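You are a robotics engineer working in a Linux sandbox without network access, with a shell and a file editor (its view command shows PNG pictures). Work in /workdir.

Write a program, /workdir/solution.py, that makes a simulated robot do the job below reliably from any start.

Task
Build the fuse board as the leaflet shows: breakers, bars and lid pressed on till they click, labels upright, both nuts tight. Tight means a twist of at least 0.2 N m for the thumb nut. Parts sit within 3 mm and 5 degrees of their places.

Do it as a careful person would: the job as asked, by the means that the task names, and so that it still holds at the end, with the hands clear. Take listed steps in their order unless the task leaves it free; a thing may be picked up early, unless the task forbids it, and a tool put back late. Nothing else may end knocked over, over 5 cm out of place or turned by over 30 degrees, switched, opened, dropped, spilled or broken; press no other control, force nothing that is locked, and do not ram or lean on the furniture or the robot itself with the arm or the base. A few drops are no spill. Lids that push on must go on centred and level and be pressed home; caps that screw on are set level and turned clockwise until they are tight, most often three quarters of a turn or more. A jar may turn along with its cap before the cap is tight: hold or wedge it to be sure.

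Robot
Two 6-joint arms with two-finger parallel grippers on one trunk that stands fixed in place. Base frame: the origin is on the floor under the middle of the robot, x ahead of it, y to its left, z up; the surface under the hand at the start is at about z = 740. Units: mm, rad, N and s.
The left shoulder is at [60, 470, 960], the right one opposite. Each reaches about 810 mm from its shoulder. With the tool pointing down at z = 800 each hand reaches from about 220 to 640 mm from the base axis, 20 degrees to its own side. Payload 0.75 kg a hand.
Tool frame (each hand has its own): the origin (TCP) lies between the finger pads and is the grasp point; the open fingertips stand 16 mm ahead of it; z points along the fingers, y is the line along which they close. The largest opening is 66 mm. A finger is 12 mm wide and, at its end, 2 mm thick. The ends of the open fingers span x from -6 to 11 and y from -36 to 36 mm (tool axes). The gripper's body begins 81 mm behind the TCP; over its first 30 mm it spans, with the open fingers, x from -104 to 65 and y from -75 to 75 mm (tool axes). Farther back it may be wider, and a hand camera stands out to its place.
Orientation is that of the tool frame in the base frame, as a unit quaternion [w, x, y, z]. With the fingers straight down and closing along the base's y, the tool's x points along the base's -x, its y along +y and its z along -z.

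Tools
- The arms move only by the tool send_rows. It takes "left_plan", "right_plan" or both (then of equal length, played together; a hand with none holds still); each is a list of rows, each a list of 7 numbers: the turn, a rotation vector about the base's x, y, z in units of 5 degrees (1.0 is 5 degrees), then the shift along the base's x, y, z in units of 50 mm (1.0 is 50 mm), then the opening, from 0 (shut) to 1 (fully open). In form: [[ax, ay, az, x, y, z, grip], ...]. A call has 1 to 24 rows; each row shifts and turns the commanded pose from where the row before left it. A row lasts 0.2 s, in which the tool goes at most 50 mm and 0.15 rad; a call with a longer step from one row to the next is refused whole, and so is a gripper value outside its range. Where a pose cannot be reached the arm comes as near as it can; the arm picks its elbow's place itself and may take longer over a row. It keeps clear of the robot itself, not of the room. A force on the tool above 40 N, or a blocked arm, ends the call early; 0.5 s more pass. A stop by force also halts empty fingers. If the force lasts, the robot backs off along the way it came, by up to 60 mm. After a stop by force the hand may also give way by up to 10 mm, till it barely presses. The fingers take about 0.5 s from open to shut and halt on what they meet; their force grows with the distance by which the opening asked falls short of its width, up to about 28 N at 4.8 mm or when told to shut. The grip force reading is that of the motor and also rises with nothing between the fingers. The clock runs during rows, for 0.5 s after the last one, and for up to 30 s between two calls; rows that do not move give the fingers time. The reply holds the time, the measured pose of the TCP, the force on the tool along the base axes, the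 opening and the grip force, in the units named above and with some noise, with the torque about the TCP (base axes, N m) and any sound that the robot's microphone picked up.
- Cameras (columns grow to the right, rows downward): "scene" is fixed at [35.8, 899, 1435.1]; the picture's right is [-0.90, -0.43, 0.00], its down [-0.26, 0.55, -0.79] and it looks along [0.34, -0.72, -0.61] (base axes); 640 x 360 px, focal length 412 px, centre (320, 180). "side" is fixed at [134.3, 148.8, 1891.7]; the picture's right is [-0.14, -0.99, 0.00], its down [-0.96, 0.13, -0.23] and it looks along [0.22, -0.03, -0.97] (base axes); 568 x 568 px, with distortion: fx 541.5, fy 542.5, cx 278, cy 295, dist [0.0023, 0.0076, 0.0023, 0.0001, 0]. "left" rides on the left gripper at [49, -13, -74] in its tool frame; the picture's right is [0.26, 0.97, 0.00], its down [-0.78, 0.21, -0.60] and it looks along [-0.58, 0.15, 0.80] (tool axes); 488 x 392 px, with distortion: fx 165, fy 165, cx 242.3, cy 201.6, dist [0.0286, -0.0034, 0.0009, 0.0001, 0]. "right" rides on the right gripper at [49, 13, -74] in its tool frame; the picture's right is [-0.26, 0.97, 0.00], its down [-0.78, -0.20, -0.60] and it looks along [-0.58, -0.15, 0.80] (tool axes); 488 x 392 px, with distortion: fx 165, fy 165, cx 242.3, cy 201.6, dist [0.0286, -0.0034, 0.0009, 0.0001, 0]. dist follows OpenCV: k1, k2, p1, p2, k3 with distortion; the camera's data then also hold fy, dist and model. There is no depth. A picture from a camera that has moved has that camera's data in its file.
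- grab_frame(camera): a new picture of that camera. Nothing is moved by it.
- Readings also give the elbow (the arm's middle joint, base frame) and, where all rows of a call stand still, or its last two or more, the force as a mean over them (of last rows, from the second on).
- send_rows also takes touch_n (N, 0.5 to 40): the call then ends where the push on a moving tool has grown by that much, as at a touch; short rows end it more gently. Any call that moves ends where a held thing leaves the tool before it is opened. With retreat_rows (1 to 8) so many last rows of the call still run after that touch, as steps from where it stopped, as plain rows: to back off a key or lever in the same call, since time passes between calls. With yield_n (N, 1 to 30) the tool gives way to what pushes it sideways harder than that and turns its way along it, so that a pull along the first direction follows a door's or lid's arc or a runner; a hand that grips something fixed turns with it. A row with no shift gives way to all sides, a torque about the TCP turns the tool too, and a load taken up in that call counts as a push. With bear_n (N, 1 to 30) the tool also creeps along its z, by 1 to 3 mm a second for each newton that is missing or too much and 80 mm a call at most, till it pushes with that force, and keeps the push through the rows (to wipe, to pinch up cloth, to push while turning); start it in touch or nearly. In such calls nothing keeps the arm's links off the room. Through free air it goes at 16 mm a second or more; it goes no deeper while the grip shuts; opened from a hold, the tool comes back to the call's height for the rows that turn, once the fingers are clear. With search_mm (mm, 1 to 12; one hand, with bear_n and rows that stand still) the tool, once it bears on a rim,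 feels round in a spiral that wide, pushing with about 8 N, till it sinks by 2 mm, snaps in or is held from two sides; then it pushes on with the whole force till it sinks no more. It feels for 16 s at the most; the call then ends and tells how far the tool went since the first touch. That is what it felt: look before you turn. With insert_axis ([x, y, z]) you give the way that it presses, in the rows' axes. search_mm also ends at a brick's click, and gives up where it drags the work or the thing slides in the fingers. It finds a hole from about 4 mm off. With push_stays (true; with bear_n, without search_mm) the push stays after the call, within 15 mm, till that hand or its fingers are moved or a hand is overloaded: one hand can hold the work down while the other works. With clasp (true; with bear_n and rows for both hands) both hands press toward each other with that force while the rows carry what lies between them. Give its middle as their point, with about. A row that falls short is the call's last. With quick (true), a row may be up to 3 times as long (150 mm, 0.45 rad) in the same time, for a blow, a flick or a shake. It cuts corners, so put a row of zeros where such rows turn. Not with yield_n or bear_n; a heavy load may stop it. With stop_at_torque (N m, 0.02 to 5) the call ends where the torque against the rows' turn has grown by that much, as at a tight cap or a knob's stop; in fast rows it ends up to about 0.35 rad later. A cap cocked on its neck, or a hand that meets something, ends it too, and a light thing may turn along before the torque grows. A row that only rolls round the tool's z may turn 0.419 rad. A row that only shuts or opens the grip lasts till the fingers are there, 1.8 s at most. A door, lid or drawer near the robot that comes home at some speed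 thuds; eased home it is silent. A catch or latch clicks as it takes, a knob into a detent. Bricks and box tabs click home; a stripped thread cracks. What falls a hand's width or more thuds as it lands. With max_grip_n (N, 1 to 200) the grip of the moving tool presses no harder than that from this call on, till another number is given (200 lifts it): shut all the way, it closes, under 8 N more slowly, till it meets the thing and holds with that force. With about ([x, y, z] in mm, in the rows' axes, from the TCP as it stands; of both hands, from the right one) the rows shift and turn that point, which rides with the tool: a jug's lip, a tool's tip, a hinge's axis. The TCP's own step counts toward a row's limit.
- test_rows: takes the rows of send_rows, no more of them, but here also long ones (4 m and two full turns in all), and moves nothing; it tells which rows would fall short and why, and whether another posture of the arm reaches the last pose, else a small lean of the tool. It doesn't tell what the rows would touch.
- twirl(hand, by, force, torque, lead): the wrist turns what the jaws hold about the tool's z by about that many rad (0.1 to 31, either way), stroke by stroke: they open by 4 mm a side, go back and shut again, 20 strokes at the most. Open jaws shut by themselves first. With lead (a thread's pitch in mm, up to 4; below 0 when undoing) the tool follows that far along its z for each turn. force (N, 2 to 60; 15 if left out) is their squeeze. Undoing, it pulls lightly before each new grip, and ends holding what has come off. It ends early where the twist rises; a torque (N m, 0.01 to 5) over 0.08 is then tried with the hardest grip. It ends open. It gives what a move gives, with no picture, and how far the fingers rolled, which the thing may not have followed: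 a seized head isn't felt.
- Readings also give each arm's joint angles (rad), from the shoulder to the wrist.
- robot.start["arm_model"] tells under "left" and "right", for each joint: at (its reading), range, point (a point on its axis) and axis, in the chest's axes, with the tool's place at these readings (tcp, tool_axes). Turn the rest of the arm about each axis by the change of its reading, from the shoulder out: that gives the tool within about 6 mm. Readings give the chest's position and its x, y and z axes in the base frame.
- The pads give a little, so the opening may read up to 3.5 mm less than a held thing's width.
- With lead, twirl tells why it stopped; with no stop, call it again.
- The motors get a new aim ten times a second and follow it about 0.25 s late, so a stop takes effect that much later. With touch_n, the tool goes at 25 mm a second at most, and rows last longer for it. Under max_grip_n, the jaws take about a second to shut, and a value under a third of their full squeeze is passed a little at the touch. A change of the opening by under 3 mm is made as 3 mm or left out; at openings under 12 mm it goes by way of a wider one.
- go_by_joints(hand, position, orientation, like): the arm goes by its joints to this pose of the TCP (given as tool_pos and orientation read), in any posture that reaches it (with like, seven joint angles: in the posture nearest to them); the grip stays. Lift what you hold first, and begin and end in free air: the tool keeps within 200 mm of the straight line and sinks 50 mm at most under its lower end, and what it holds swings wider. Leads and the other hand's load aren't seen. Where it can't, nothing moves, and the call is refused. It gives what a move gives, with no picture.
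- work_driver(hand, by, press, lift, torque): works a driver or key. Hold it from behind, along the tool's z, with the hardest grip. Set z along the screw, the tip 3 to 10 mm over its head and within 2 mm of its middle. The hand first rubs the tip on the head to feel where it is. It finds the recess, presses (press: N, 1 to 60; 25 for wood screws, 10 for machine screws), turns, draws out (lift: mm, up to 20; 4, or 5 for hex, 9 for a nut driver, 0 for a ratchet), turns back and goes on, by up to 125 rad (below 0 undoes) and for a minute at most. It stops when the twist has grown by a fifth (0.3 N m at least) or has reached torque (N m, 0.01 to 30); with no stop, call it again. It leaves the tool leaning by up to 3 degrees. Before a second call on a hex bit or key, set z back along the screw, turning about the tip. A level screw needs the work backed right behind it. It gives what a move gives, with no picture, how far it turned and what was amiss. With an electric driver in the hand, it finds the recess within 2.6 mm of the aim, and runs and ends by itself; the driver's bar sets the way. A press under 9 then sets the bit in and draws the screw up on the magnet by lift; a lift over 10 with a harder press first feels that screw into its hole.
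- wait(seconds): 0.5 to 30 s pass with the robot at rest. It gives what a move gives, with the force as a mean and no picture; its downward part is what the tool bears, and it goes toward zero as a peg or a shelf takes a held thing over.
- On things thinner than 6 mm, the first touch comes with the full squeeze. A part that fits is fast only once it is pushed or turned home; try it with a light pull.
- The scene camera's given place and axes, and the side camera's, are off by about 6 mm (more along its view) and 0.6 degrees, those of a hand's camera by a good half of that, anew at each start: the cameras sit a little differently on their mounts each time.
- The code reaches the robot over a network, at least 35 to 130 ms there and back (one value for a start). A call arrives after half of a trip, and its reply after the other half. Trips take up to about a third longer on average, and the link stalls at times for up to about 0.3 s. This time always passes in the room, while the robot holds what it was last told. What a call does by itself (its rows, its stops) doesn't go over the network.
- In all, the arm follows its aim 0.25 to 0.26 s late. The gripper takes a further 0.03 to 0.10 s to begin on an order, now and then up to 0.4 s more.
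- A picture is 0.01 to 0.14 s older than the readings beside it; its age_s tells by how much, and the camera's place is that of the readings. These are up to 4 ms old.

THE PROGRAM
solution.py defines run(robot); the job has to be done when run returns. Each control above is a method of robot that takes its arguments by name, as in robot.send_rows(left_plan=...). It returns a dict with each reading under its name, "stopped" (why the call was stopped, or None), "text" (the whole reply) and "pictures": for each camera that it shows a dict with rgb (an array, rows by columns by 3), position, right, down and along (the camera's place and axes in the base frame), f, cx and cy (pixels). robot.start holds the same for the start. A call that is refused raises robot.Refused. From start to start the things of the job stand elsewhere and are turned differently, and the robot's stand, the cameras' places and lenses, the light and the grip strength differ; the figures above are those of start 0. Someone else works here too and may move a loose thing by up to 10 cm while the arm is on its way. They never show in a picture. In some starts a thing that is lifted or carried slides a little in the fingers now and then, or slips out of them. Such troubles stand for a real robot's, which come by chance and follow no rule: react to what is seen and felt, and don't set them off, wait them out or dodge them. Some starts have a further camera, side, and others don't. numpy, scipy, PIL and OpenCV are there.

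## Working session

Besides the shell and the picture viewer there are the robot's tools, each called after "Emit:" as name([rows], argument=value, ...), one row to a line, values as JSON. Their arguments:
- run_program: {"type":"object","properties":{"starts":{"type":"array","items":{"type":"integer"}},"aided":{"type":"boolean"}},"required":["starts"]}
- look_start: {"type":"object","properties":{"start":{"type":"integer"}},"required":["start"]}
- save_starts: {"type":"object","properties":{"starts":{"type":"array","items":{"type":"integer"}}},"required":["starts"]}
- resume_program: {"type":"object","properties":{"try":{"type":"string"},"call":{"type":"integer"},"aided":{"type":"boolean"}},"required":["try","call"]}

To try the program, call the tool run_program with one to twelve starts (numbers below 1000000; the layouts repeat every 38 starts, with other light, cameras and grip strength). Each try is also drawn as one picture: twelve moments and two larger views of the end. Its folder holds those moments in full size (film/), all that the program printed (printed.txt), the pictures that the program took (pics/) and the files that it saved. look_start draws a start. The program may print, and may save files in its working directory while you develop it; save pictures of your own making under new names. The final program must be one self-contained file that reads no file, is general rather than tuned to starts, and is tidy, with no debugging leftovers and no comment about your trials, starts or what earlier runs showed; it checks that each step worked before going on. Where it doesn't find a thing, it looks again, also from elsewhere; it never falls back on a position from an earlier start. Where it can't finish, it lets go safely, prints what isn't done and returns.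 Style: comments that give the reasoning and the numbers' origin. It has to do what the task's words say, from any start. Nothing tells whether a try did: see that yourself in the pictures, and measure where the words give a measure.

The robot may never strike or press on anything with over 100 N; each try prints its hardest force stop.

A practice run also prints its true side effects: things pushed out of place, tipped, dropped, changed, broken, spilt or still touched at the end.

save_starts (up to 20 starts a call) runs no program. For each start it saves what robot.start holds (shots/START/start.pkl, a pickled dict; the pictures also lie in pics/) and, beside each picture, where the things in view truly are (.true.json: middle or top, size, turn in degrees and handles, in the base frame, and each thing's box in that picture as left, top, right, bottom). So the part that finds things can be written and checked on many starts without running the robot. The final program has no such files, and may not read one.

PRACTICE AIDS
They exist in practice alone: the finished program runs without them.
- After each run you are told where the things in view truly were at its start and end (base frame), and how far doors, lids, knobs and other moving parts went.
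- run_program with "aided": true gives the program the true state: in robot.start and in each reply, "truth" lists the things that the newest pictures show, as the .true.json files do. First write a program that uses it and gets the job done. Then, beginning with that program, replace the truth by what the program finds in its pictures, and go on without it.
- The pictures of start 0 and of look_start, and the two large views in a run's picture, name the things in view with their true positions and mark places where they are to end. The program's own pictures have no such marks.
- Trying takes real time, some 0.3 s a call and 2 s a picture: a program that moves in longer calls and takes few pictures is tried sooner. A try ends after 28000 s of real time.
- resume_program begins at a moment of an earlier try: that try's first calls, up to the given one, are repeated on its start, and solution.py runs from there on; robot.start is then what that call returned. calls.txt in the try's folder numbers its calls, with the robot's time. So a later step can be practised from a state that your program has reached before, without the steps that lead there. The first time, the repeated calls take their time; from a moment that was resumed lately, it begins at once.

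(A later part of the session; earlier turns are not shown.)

```bash
cd /workdir; ls /tmp/fz /tmp/mock* 2>&1 | head; for s in 100 101 116 133; do echo "--- $s"; grep -E "twist|!! nut|== (nut|lid)|screw" runs/016_start$s/out.txt | awk '$2!="twist" || $3>5.85' | cut -c1-130; done
```

```text
/tmp/fz:

/tmp/mock0:
found.pkl
hold
log.pkl
out.txt
ov
st

--- 100
 497 == nut t 824 wall 1155 wait 1076 pics 102
 513   screw
 552     twist 5.90 F [-8.6  2.9 -0.5] 25 deg lean 0 err [-0.3 -0.9 -0.3] Mz 0.07 signs 0 24.6
 553     twist 5.97 F [ 18.3 -11.7   0.5] 25 deg lean 0 err [-0.1 -0.4 -0.7] Mz 0.08 signs 0 24.2
 554     twist 6.04 F [ 16.2 -10.6  -0.5] 25 deg lean 0 err [-0.3 -0.5 -0.5] Mz 0.35 signs 0 24.2
 557     twist 6.11 F [ 8.9 -7.1 -6.4] 25 deg lean 1 err [-0.  -3.2 -0.1] Mz 0.11 signs 2 24.5
 559 == nut t 966 wall 1382 wait 1299 pics 109
 581 !! nut: the nut is not where it was
 587 !! nut: the nut is not where it was
 602 !! nut: the nut is not where it was
 624   screw
 689     twist 5.92 F [-13.3 -18.4   3.5] 30 deg lean 30 err [ 0.4 -1.9 -1.2] Mz 0.14 signs 0 24.7
 690     twist 6.00 F [-14.6 -21.6   2.4] 25 deg lean 30 err [ 1.6 -1.1 -1.1] Mz 0.28 signs 0 24.8
 693     twist 6.07 F [18.1 13.1 -2.2] 30 deg lean 30 err [-0.1  0.3  0.2] Mz 0.35 signs 0 25.0
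 696     twist 6.15 F [17.9 12.4 -1.3] 30 deg lean 30 err [-0.   0.6 -0.2] Mz 0.33 signs 1 25.0
 699     twist 6.24 F [19.2 13.9 -2.8] 30 deg lean 30 err [ 0.1 -0.1 -1.5] Mz 0.35 signs 2 25.0
 701 == lid t 1283 wall 1923 wait 1825 pics 135
--- 101
 632 == nut t 1024 wall 1476 wait 1375 pics 133
 687 !! nut: the nut does not go into its seat
 712   screw
 750     twist 5.90 F [ 8.3 -3.3 -9.5] 25 deg lean 0 err [ 0.6  1.  -1.6] Mz 0.09 signs 0 24.2
 751     twist 5.97 F [  8.7  -5.7 -10.4] 25 deg lean 0 err [ 1.1  0.4 -1.6] Mz 0.16 signs 0 24.2
 752     twist 6.04 F [ 10.   -6.2 -10.5] 25 deg lean 0 err [ 1.  -0.1 -1.3] Mz 0.40 signs 0 24.5
 755     twist 6.11 F [-4.2  1.6  6.9] 25 deg lean 0 err [-0.3 -0.8  0.8] Mz 0.18 signs 2 24.2
 756     twist 6.18 F [-7.1  0.5  6.4] 25 deg lean 1 err [-2.  -3.4  0.3] Mz 0.16 signs 0 24.2
 759     twist 6.25 F [15.  -7.3 -6.5] 25 deg lean 1 err [ 0.3  2.6 -4.5] Mz 0.19 signs 1 24.5
 760     twist 6.32 F [  0.1   1.6 -10.1] 25 deg lean 0 err [ 1.2  1.6 -1.2] Mz 0.20 signs 0 25.0
 763     twist 6.39 F [ 3.2 -5.5 -1. ] 25 deg lean 1 err [-1.  -4.4  0.5] Mz 0.24 signs 1 24.0
 765 == nut t 1275 wall 1945 wait 1838 pics 151
 827 !! nut: the nut does not go into its seat
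 854   screw
 910     twist 5.86 F [12.2 10.3 -1.9] 25 deg lean 30 err [ 0.7 -1.2 -0.6] Mz 0.03 signs 0 24.7
 911     twist 5.93 F [ -9.3 -12.4   5. ] 25 deg lean 30 err [ 1.1 -1.8 -1. ] Mz 0.08 signs 0 24.7
 912     twist 6.00 F [ -8.5 -14.7   3.6] 25 deg lean 30 err [ 1.3 -1.8 -0.6] Mz 0.23 signs 0 24.7
 913     twist 6.07 F [-10.7 -19.2   2. ] 25 deg lean 30 err [ 1.6 -1.1 -0.4] Mz 0.48 signs 0 24.2
 916     twist 6.14 F [14.9 10.4 -1.6] 30 deg lean 30 err [ 0.5 -0.8 -0.2] Mz 0.34 signs 2 25.0
 918 == lid t 1601 wall 2572 wait 2455 pics 172
--- 116
 732 == nut t 1231 wall 1705 wait 1576 pics 154
 763   screw
 802     twist 5.90 F [15.2 -8.2  2.8] 25 deg lean 1 err [1.3 1.2 0.2] Mz 0.04 signs 0 24.5
 803     twist 5.97 F [-6.2  2.8  0.3] 25 deg lean 1 err [1.5 0.7 0.1] Mz 0.02 signs 0 24.5
 804     twist 6.04 F [ 0.1 -0.9  0.9] 25 deg lean 1 err [1.8 0.2 0.1] Mz 0.09 signs 0 24.5
 807     twist 6.11 F [11.4 -5.7 -8.6] 25 deg lean 0 err [ 0.3  1.3 -1.9] Mz 0.23 signs 0 24.5
 810     twist 6.18 F [-0.1  1.4  4.7] 25 deg lean 0 err [ 0.3  1.6 -0.4] Mz 0.30 signs 1 24.8
 813     twist 6.25 F [-4.5  5.3 -0.1] 25 deg lean 0 err [ 0.2  2.1 -0.4] Mz 0.31 signs 2 24.8
 815 == nut t 1413 wall 1984 wait 1850 pics 163
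 839   screw
 861 !! nut: the right arm fell short: out of reach
 861   screw
 909     twist 5.90 F [-13.7 -14.2   2.4] 30 deg lean 30 err [-0.8 -0.8  0. ] Mz 0.07 signs 0 24.5
 910     twist 5.99 F [-14.6 -18.1   3. ] 30 deg lean 30 err [ 0.1 -1.   0.5] Mz 0.14 signs 0 24.5
 913     twist 6.07 F [17.6 13.5 -0.6] 35 deg lean 30 err [-0.5 -0.4 -0.5] Mz 0.04 signs 0 24.5
 914     twist 6.17 F [-13.1 -15.    4. ] 30 deg lean 30 err [-0.6 -0.7  0. ] Mz 0.08 signs 0 24.5
 915     twist 6.25 F [-16.3 -20.9   2.5] 30 deg lean 30 err [-0.1 -1.   0.5] Mz 0.11 signs 0 24.5
 924     twist 6.33 F [15.9 13.4 -1.6] 35 deg lean 30 err [-0.5  0.1 -1.2] Mz 0.04 signs 0 24.8
 925     twist 6.43 F [-11.6 -14.6   3.1] 30 deg lean 30 err [-0.2 -0.9 -0.8] Mz 0.08 signs 0 24.8
 926     twist 6.51 F [-13.7 -18.8   1.6] 30 deg lean 30 err [ 0.6 -0.9 -0.3] Mz 0.13 signs 0 24.8
 929     twist 6.60 F [15.9 12.3 -1.3] 35 deg lean 30 err [-1.  -0.3  0.3] Mz 0.04 signs 0 24.8
 930     twist 6.69 F [-12.7 -14.7   3.9] 30 deg lean 31 err [-0.3 -0.6  0.6] Mz 0.09 signs 0 24.8
 931     twist 6.78 F [-13.3 -19.1   3.7] 30 deg lean 30 err [ 0.6 -0.8  1.5] Mz 0.16 signs 0 24.8
 934     twist 6.86 F [16.7 13.4  0. ] 35 deg lean 30 err [-0.2 -0.   0.7] Mz 0.02 signs 0 24.8
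 935     twist 6.96 F [-9.6 -9.8  3.5] 30 deg lean 30 err [ 0.3 -0.6  1.4] Mz 0.05 signs 0 24.8
 936     twist 7.04 F [-14.7 -19.7   2.8] 30 deg lean 30 err [ 0.6 -1.   1.9] Mz 0.10 signs 0 24.8
 939     twist 7.12 F [18.5 15.  -2.6] 35 deg lean 30 err [-0.4  0.1  0.7] Mz 0.05 signs 0 24.5
 940     twist 7.22 F [-13.  -15.    3.7] 30 deg lean 30 err [ 0.8 -0.8  1.1] Mz 0.06 signs 0 24.5
 941     twist 7.31 F [-12.7 -17.9   2.4] 30 deg lean 30 err [ 1.1 -1.5  1.6] Mz 0.10 signs 0 24.5
 944     twist 7.39 F [16.  11.2  1. ] 35 deg lean 30 err [-0.2 -0.3  0.7] Mz 0.05 signs 0 24.5
 945     twist 7.49 F [-12.6 -14.    4.5] 30 deg lean 30 err [ 0.5 -0.7  1.2] Mz 0.10 signs 0 24.5
 946     twist 7.57 F [-14.2 -19.2   3.1] 30 deg lean 30 err [ 0.3 -1.1  1.8] Mz 0.16 signs 0 24.5
 949     twist 7.65 F [12.5  9.6 -0.7] 35 deg lean 30 err [-0.8 -1.3  0.5] Mz 0.04 signs 0 24.5
 950     twist 7.75 F [-17.  -17.7   6. ] 30 deg lean 30 err [-0.4 -1.2  0.7] Mz 0.11 signs 0 24.5
 951     twist 7.83 F [-14.8 -19.8   3.2] 30 deg lean 30 err [ 0.1 -1.   1.5] Mz 0.14 signs 0 24.5
 954     twist 7.92 F [16.8 13.7 -1.4] 35 deg lean 30 err [-0.2 -0.6  0.2] Mz 0.02 signs 0 24.5
 955     twist 8.01 F [-13.9 -15.9   4.8] 30 deg lean 30 err [ 0.  -1.8  0.5] Mz 0.12 signs 0 24.5
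 956     twist 8.10 F [-10.2 -13.8   2.5] 30 deg lean 30 err [-0.  -0.8  1.2] Mz 0.16 signs 0 24.5
 959     twist 8.18 F [16.2 13.4 -0.2] 35 deg lean 30 err [-0.2 -0.3  0.5] Mz 0.05 signs 0 24.8
 960     twist 8.28 F [-12.3 -14.5   3.6] 30 deg lean 30 err [-0.  -0.8  0.9] Mz 0.12 signs 0 24.8
 961     twist 8.36 F [-14.6 -18.9   4.8] 30 deg lean 30 err [ 0.9 -1.5  1.7] Mz 0.15 signs 0 24.8
 965   screw
 971     twist 6.10 F [16.9 12.3 -2.4] 30 deg lean 37 err [-0.8 -0.1 -0.6] Mz 0.13 signs 0 24.5
 972     twist 6.18 F [-5.4 -6.4 -2.3] 30 deg lean 37 err [-1.  -1.  -0.2] Mz -0.01 signs 0 24.5
 973     twist 6.27 F [-11.5 -15.4   3.8] 25 deg lean 37 err [-0.3 -1.2  0.2] Mz 0.10 signs 0 24.5
 974     twist 6.34 F [-14.9 -20.2   4.5] 25 deg lean 37 err [ 0.5 -1.8  0.3] Mz 0.17 signs 0 24.5
 977     twist 6.41 F [16.1  9.4 -0.9] 30 deg lean 37 err [-0.6 -0.5  1.7] Mz 0.11 signs 0 24.8
 978     twist 6.49 F [-8.7 -9.6 -0.6] 30 deg lean 37 err [-0.8 -1.1  1.9] Mz -0.03 signs 0 24.8
 979     twist 6.57 F [-11.4 -14.4   4.5] 25 deg lean 37 err [ 0.3 -1.2  2.3] Mz 0.15 signs 0 24.8
 980     twist 6.64 F [-13.5 -20.4   4. ] 25 deg lean 38 err [ 0.7 -1.5  2.5] Mz 0.16 signs 0 24.8
 983     twist 6.71 F [16.9 10.2 -1.8] 30 deg lean 37 err [-0.9 -0.7  0.6] Mz 0.10 signs 0 24.8
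 984     twist 6.79 F [-5.6 -7.  -0.6] 30 deg lean 37 err [-1.2 -0.9  0.9] Mz 0.05 signs 0 24.8
 985     twist 6.88 F [-14.3 -15.9   5.3] 25 deg lean 37 err [-0.1 -1.1  1.2] Mz 0.14 signs 0 24.8
 986     twist 6.95 F [-12.7 -18.9   3.8] 25 deg lean 37 err [-0.1 -1.3  1.7] Mz 0.17 signs 0 24.8
 989     twist 7.02 F [11.4  5.5  0.6] 30 deg lean 37 err [-1.  -1.6  0.6] Mz 0.16 signs 0 24.5
 990     twist 7.10 F [ -9.8 -11.5  -0.8] 30 deg lean 37 err [-1.4 -1.4  1.7] Mz 0.04 signs 0 24.5
 991     twist 7.18 F [ -9.7 -11.7   4.7] 25 deg lean 37 err [-1.  -1.3  1.2] Mz 0.05 signs 0 24.5
 992     twist 7.25 F [-14.6 -19.3   2.8] 25 deg lean 37 err [-1.  -1.2  1.6] Mz 0.18 signs 0 24.5
 995     twist 7.32 F [14.7  9.4 -1.3] 30 deg lean 37 err [-0.6 -0.7  0.6] Mz 0.13 signs 0 24.8
 996     twist 7.41 F [-0.2 -0.6 -1.5] 30 deg lean 37 err [-0.8 -0.8  0.6] Mz 0.03 signs 0 24.8
 997     twist 7.49 F [-11.3 -14.2   4.3] 25 deg lean 37 err [-0.3 -1.2  1. ] Mz 0.12 signs 0 24.8
 998     twist 7.56 F [-13.3 -20.3   3.2] 25 deg lean 37 err [-0.4 -1.2  1.6] Mz 0.17 signs 0 24.8
1001     twist 7.63 F [15.  10.2 -1.2] 30 deg lean 37 err [-1.1 -1.   0.7] Mz 0.09 signs 0 24.8
1002     twist 7.71 F [-5.7 -4.8 -1.5] 30 deg lean 37 err [-1.8 -1.3  0.8] Mz 0.04 signs 0 24.8
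1003     twist 7.79 F [-11.3 -14.6   5.1] 25 deg lean 37 err [-0.8 -1.1  1. ] Mz 0.13 signs 0 24.8
1004     twist 7.86 F [-12.7 -18.9   1.8] 25 deg lean 37 err [-1.2 -1.3  1.8] Mz 0.21 signs 0 24.8
1007     twist 7.93 F [15.8 11.1 -0.8] 30 deg lean 37 err [-1.5 -1.2  0.5] Mz 0.15 signs 0 24.5
1008     twist 8.02 F [-4.8 -4.  -1.4] 30 deg lean 37 err [-2.1 -1.5  0.8] Mz -0.02 signs 0 24.5
1009     twist 8.10 F [-11.1 -15.3   4.6] 25 deg lean 37 err [-1.1 -1.3  1.2] Mz 0.12 signs 0 24.5
1010     twist 8.17 F [-11.7 -14.5   3.5] 25 deg lean 37 err [-1.6 -1.3  1.6] Mz 0.12 signs 0 24.5
1014 == lid t 1852 wall 2829 wait 2690 pics 175
--- 133
 534 == nut t 887 wall 1379 wait 1271 pics 109
 571   screw
 609     twist 5.90 F [-14.7   6.8   3.6] 25 deg lean 0 err [ 1.   0.8 -0.2] Mz 0.06 signs 0 24.4
 610     twist 5.97 F [-0.5  0.2  6.8] 25 deg lean 0 err [ 1.4  0.5 -0.3] Mz 0.11 signs 0 24.4
 611     twist 6.04 F [-3.5  2.2  2.1] 25 deg lean 0 err [ 1.1  0.2 -0.4] Mz 0.40 signs 0 24.4
 614     twist 6.11 F [ 18.2 -13.5  -0.9] 25 deg lean 1 err [-0.6 -3.6  0.4] Mz 0.14 signs 2 24.2
 616 == nut t 1061 wall 1726 wait 1613 pics 121
 675 !! nut: the nut has turned in the fingers
 684 !! nut: the nut is not where it was
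 703   screw
 777     twist 5.90 F [14.6 14.1 -3.9] 25 deg lean 37 err [-1.3  0.6 -2.4] Mz 0.06 signs 0 25.0
 778     twist 5.97 F [-16.4 -17.    3.9] 25 deg lean 36 err [-3.9  0.8 -2.3] Mz 0.28 signs 0 24.2
 781     twist 6.04 F [16.5 11.5 -1.4] 25 deg lean 37 err [-0.7  0.   2. ] Mz 0.44 signs 2 24.4
 783 == lid t 1404 wall 2451 wait 2328 pics 144
```

```bash
cd /workdir; awk '($1>=815 && $1<=868) || ($1>=960 && $1<=970) || ($1>=1010 && $1<=1016)' runs/016_start116/out.txt | cut -c1-200; ls runs/016_start116/ov | awk -F. '$1>=815 && $1<1020' | tr '\n' ' '
```

```text
 815     line err [-1.9  0.9  0.8] 
 815 == nut t 1413 wall 1984 wait 1850 pics 163
 815  pick nut right cost 13 at [-184.  -443.8    3.9] tilt 89 w 25 pad [ 0.   0.  10.5] lean 37 > 53 to [  -2.3 -121.5   70.3] True
 818    look r fixed 0.53 hand [0.5 0.1 0.3] nut 44/84 moved [-0.2 -0.3  0. ][ 0.1 -0.   0.3] 
 818     take nut False [-184.2 -444.1    4. ] 44/84 gain 354/440 [0. 0. 0.][0. 0. 0.]
 818     take nut False [-179.9 -437.9    4.4] 4/40 gain 545/333 [0. 0. 0.][0. 0. 0.]
 818     take nut False [-179.9 -437.8    4.4] 3/40 gain 545/340 [0. 0. 0.][0. 0. 0.]
 818     take nut False [-181.1 -452.     0.1] 8/75 gain 414/416 [0. 0. 0.][0. 0. 0.]
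 818     take nut False [-179.4 -436.8    4.4] 4/35 gain 549/338 [0. 0. 0.][0. 0. 0.]
 818     take nut False [-180.8 -439.2    4.4] 17/81 gain 509/369 [0. 0. 0.][0. 0. 0.]
 818     take nut False [-182.8 -453.1    0.1] 12/74 gain 418/414 [0. 0. 0.][0. 0. 0.]
 818     take nut False [-177.3 -445.    -0.3] 10/80 gain 423/445 [0. 0. 0.][0. 0. 0.]
 819     line err [2.4 0.6 1.2] 
 820     line err [0.4 1.1 1.5] 
 821     holds 24.8 33.2
 824    look r fixed 0.75 hand [ 1.9 -0.6  1.7] nut 62/81 moved [ 1.7 -0.6 -1. ][ 0.  -1.7  0. ]  part [ 2.3  0.9 36. ][ 0.2 -2.9  0.4]
 824     hold [-2.4 -0.1  1.3][ 0.2  1.6 -0. ]  
 825     line err [ 1.5 -0.8 -1.3]  part [ 1.7 -0.8 19.5][-0.1 -1.   0. ]
 826    look r fixed 0.77 hand [-0.1  0.   0.2] nut 64/82 moved [ 0.1  0.  -0.3][ 0.1 -0.9  0.3]  part [ 1.8 -0.7 19.2][-0.1 -1.9  0.3]
 826     hold [-0.3 -0.   0.4][ 0.3  0.9 -0.1]  
 827     line err [2.3 1.4 3.9]  part [ 2.3  1.5 19.7][ 0.3 -3.1  0.4]
 828     line err [2.3 0.  1.7]  part [ 2.5  0.  15.5][ 0.1 -1.1 -0.1]
 829     line err [2.7 2.  9.7]  part [ 2.9  2.2 10.5][ 0.5 -2.7  0.3]
 830     line err [ 2.6 -0.3 -2. ]  part [ 1.8 -1.4 18.8][ 0.1 -1.   0.1]
 831    look r fixed 0.77 hand [ 0.  -0.5  0.4] nut 63/82 moved [ 0.1 -0.5  0.2][ 0.1 -0.6  0.3]  part [ 1.8 -1.8 19. ][ 0.2 -1.7  0.4]
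 831     hold [-0.1 -0.   0.1][ 0.4  0.7 -0.1]  
 832     line err [2.  2.1 5.6]  part [ 0.9  1.  21.4][ 0.6 -2.8  0.2]
 833     line err [2.1 0.2 1.9]  part [ 1.3 -0.9 15.7][ 0.1 -1.  -0.1]
 834     line err [1.7 1.2 2.1]  part [0.7 0.1 2.9][ 0.4 -2.   0. ]
 835     press 5 F [-1.3, -2.6, 2.9] z 80.8  part [ 0.1  0.2 -2.9][ 0.3 -2.2  0.1]
 838     line err [ 1.4  0.5 -0.6] 
 838   inserted False
 839    look r fixed 0.79 hand [0.  0.3 0. ] nut 60/80 moved [-0.8 -0.2 -0.9][ 0.5 -0.1  1.2] 
 839   lies_in True [ 0.3  0.4 -2.5][ 0.9 -3.3  1.3]
 839   screw
 841    look r fixed 0.70 hand [-0.8 -1.8 -1.7] nut 34/96 moved [-0.1  0.4 -1.5][-0.3 -0.1 -0. ] 
 842     line err [ 5.   1.5 18.7] 
 843     line err [ 4.5 -0.7  1.3] 
 844     line err [3.2 2.5 4. ] 
 845     twist 0.00 F [-5.5 -9.8  5.7] 95 deg lean 30 err [ 5.7 -2.2  4.2] Mz 0.11 signs 0 23.8
 847     twist 0.26 F [ 7.2  9.4 11.6] 95 deg lean 30 err [ 4.2 -1.   3.1] Mz -0.07 signs 0 24.1
 849     twist 0.53 F [ -6.7 -10.1   3.3] 95 deg lean 29 err [ 4.  -1.   3.2] Mz 0.16 signs 0 24.1
 851     twist 0.79 F [-13.7 -17.6   4. ] 95 deg lean 29 err [ 3.6 -1.3  3.5] Mz 0.12 signs 0 24.1
 853     twist 1.06 F [-13.3 -18.4   3.1] 95 deg lean 30 err [ 4.1 -1.2  4.4] Mz 0.15 signs 0 24.1
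 855     twist 1.32 F [-11.  -16.    3.4] 95 deg lean 30 err [ 4.7 -0.9  4.9] Mz 0.16 signs 0 24.1
 857     twist 1.58 F [-13.5 -17.5   3.1] 95 deg lean 30 err [ 4.9 -0.9  4.1] Mz 0.14 signs 0 24.1
 859     twist 1.85 F [-10.4 -14.4   4.8] 95 deg lean 30 err [ 4.9 -1.1  5.4] Mz 0.11 signs 0 24.1
 861    >> ['right hand out of reach, approached as far as the arm can: row 2 (row 2: joint 2 at its end (1 is at the shoulder); short by 12.0 ']
 861 !! nut: the right arm fell short: out of reach
 861   recover
 861   screw
 862     line err [ -5.   -4.2 -34.9] 
 863     sync r [ 2.   3.  14.1]
 865     sync r [ 0.2 -0.1  0.3]
 866    look r fixed 0.70 hand [-1.5  0.5  0.4] nut 34/97 moved [ 0.7 -0.2  0.5][ 0.2 -0.   0.1] 
 867     line err [1.1 1.2 7.1] 
 868     line err [0.1 0.4 3.1] 
 960     twist 8.28 F [-12.3 -14.5   3.6] 30 deg lean 30 err [-0.  -0.8  0.9] Mz 0.12 signs 0 24.8
 961     twist 8.36 F [-14.6 -18.9   4.8] 30 deg lean 30 err [ 0.9 -1.5  1.7] Mz 0.15 signs 0 24.8
 963     line err [-1.6  0.5 -7.7] 
 965    look r fixed 0.70 hand [0.4 0.9 1.2] nut 40/59 moved [-0.1 -0.2 -0.3][ 0.1 -0.  -0.1] 
 965   screw
 967    look r fixed 0.68 hand [-0.9 -0.7 -0.4] nut 55/79 moved [ 0.6  0.2 -0.7][ 0.  0. -0.] 
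 968     line err [-0.2  0.3 -0.5] 
 969     line err [-0.5  0.1 -0. ] 
1010     twist 8.17 F [-11.7 -14.5   3.5] 25 deg lean 37 err [-1.6 -1.3  1.6] Mz 0.12 signs 0 24.5
1012     line err [-2.7 -0.8 -3.4] 
1014    look r fixed 0.70 hand [0.7 0.5 0.4] nut 38/59 moved [-0.2  0.4 -0.3][ 0.1 -0.1 -0.1] 
1014 == lid t 1852 wall 2829 wait 2690 pics 175
1014  pick lid left cost 9 at [-193.8  350.3   10.7] tilt 1 w 57 pad [ 0.  0. 14.] lean 23 > 22 to [-2.1  0.7 65.2] True
0818.jpg 0824.jpg 0826.jpg 0831.jpg 0839.jpg 0841.jpg 0866.jpg 0888.jpg 0919.jpg 0965.jpg 0967.jpg 1014.jpg 1017.jpg 
```

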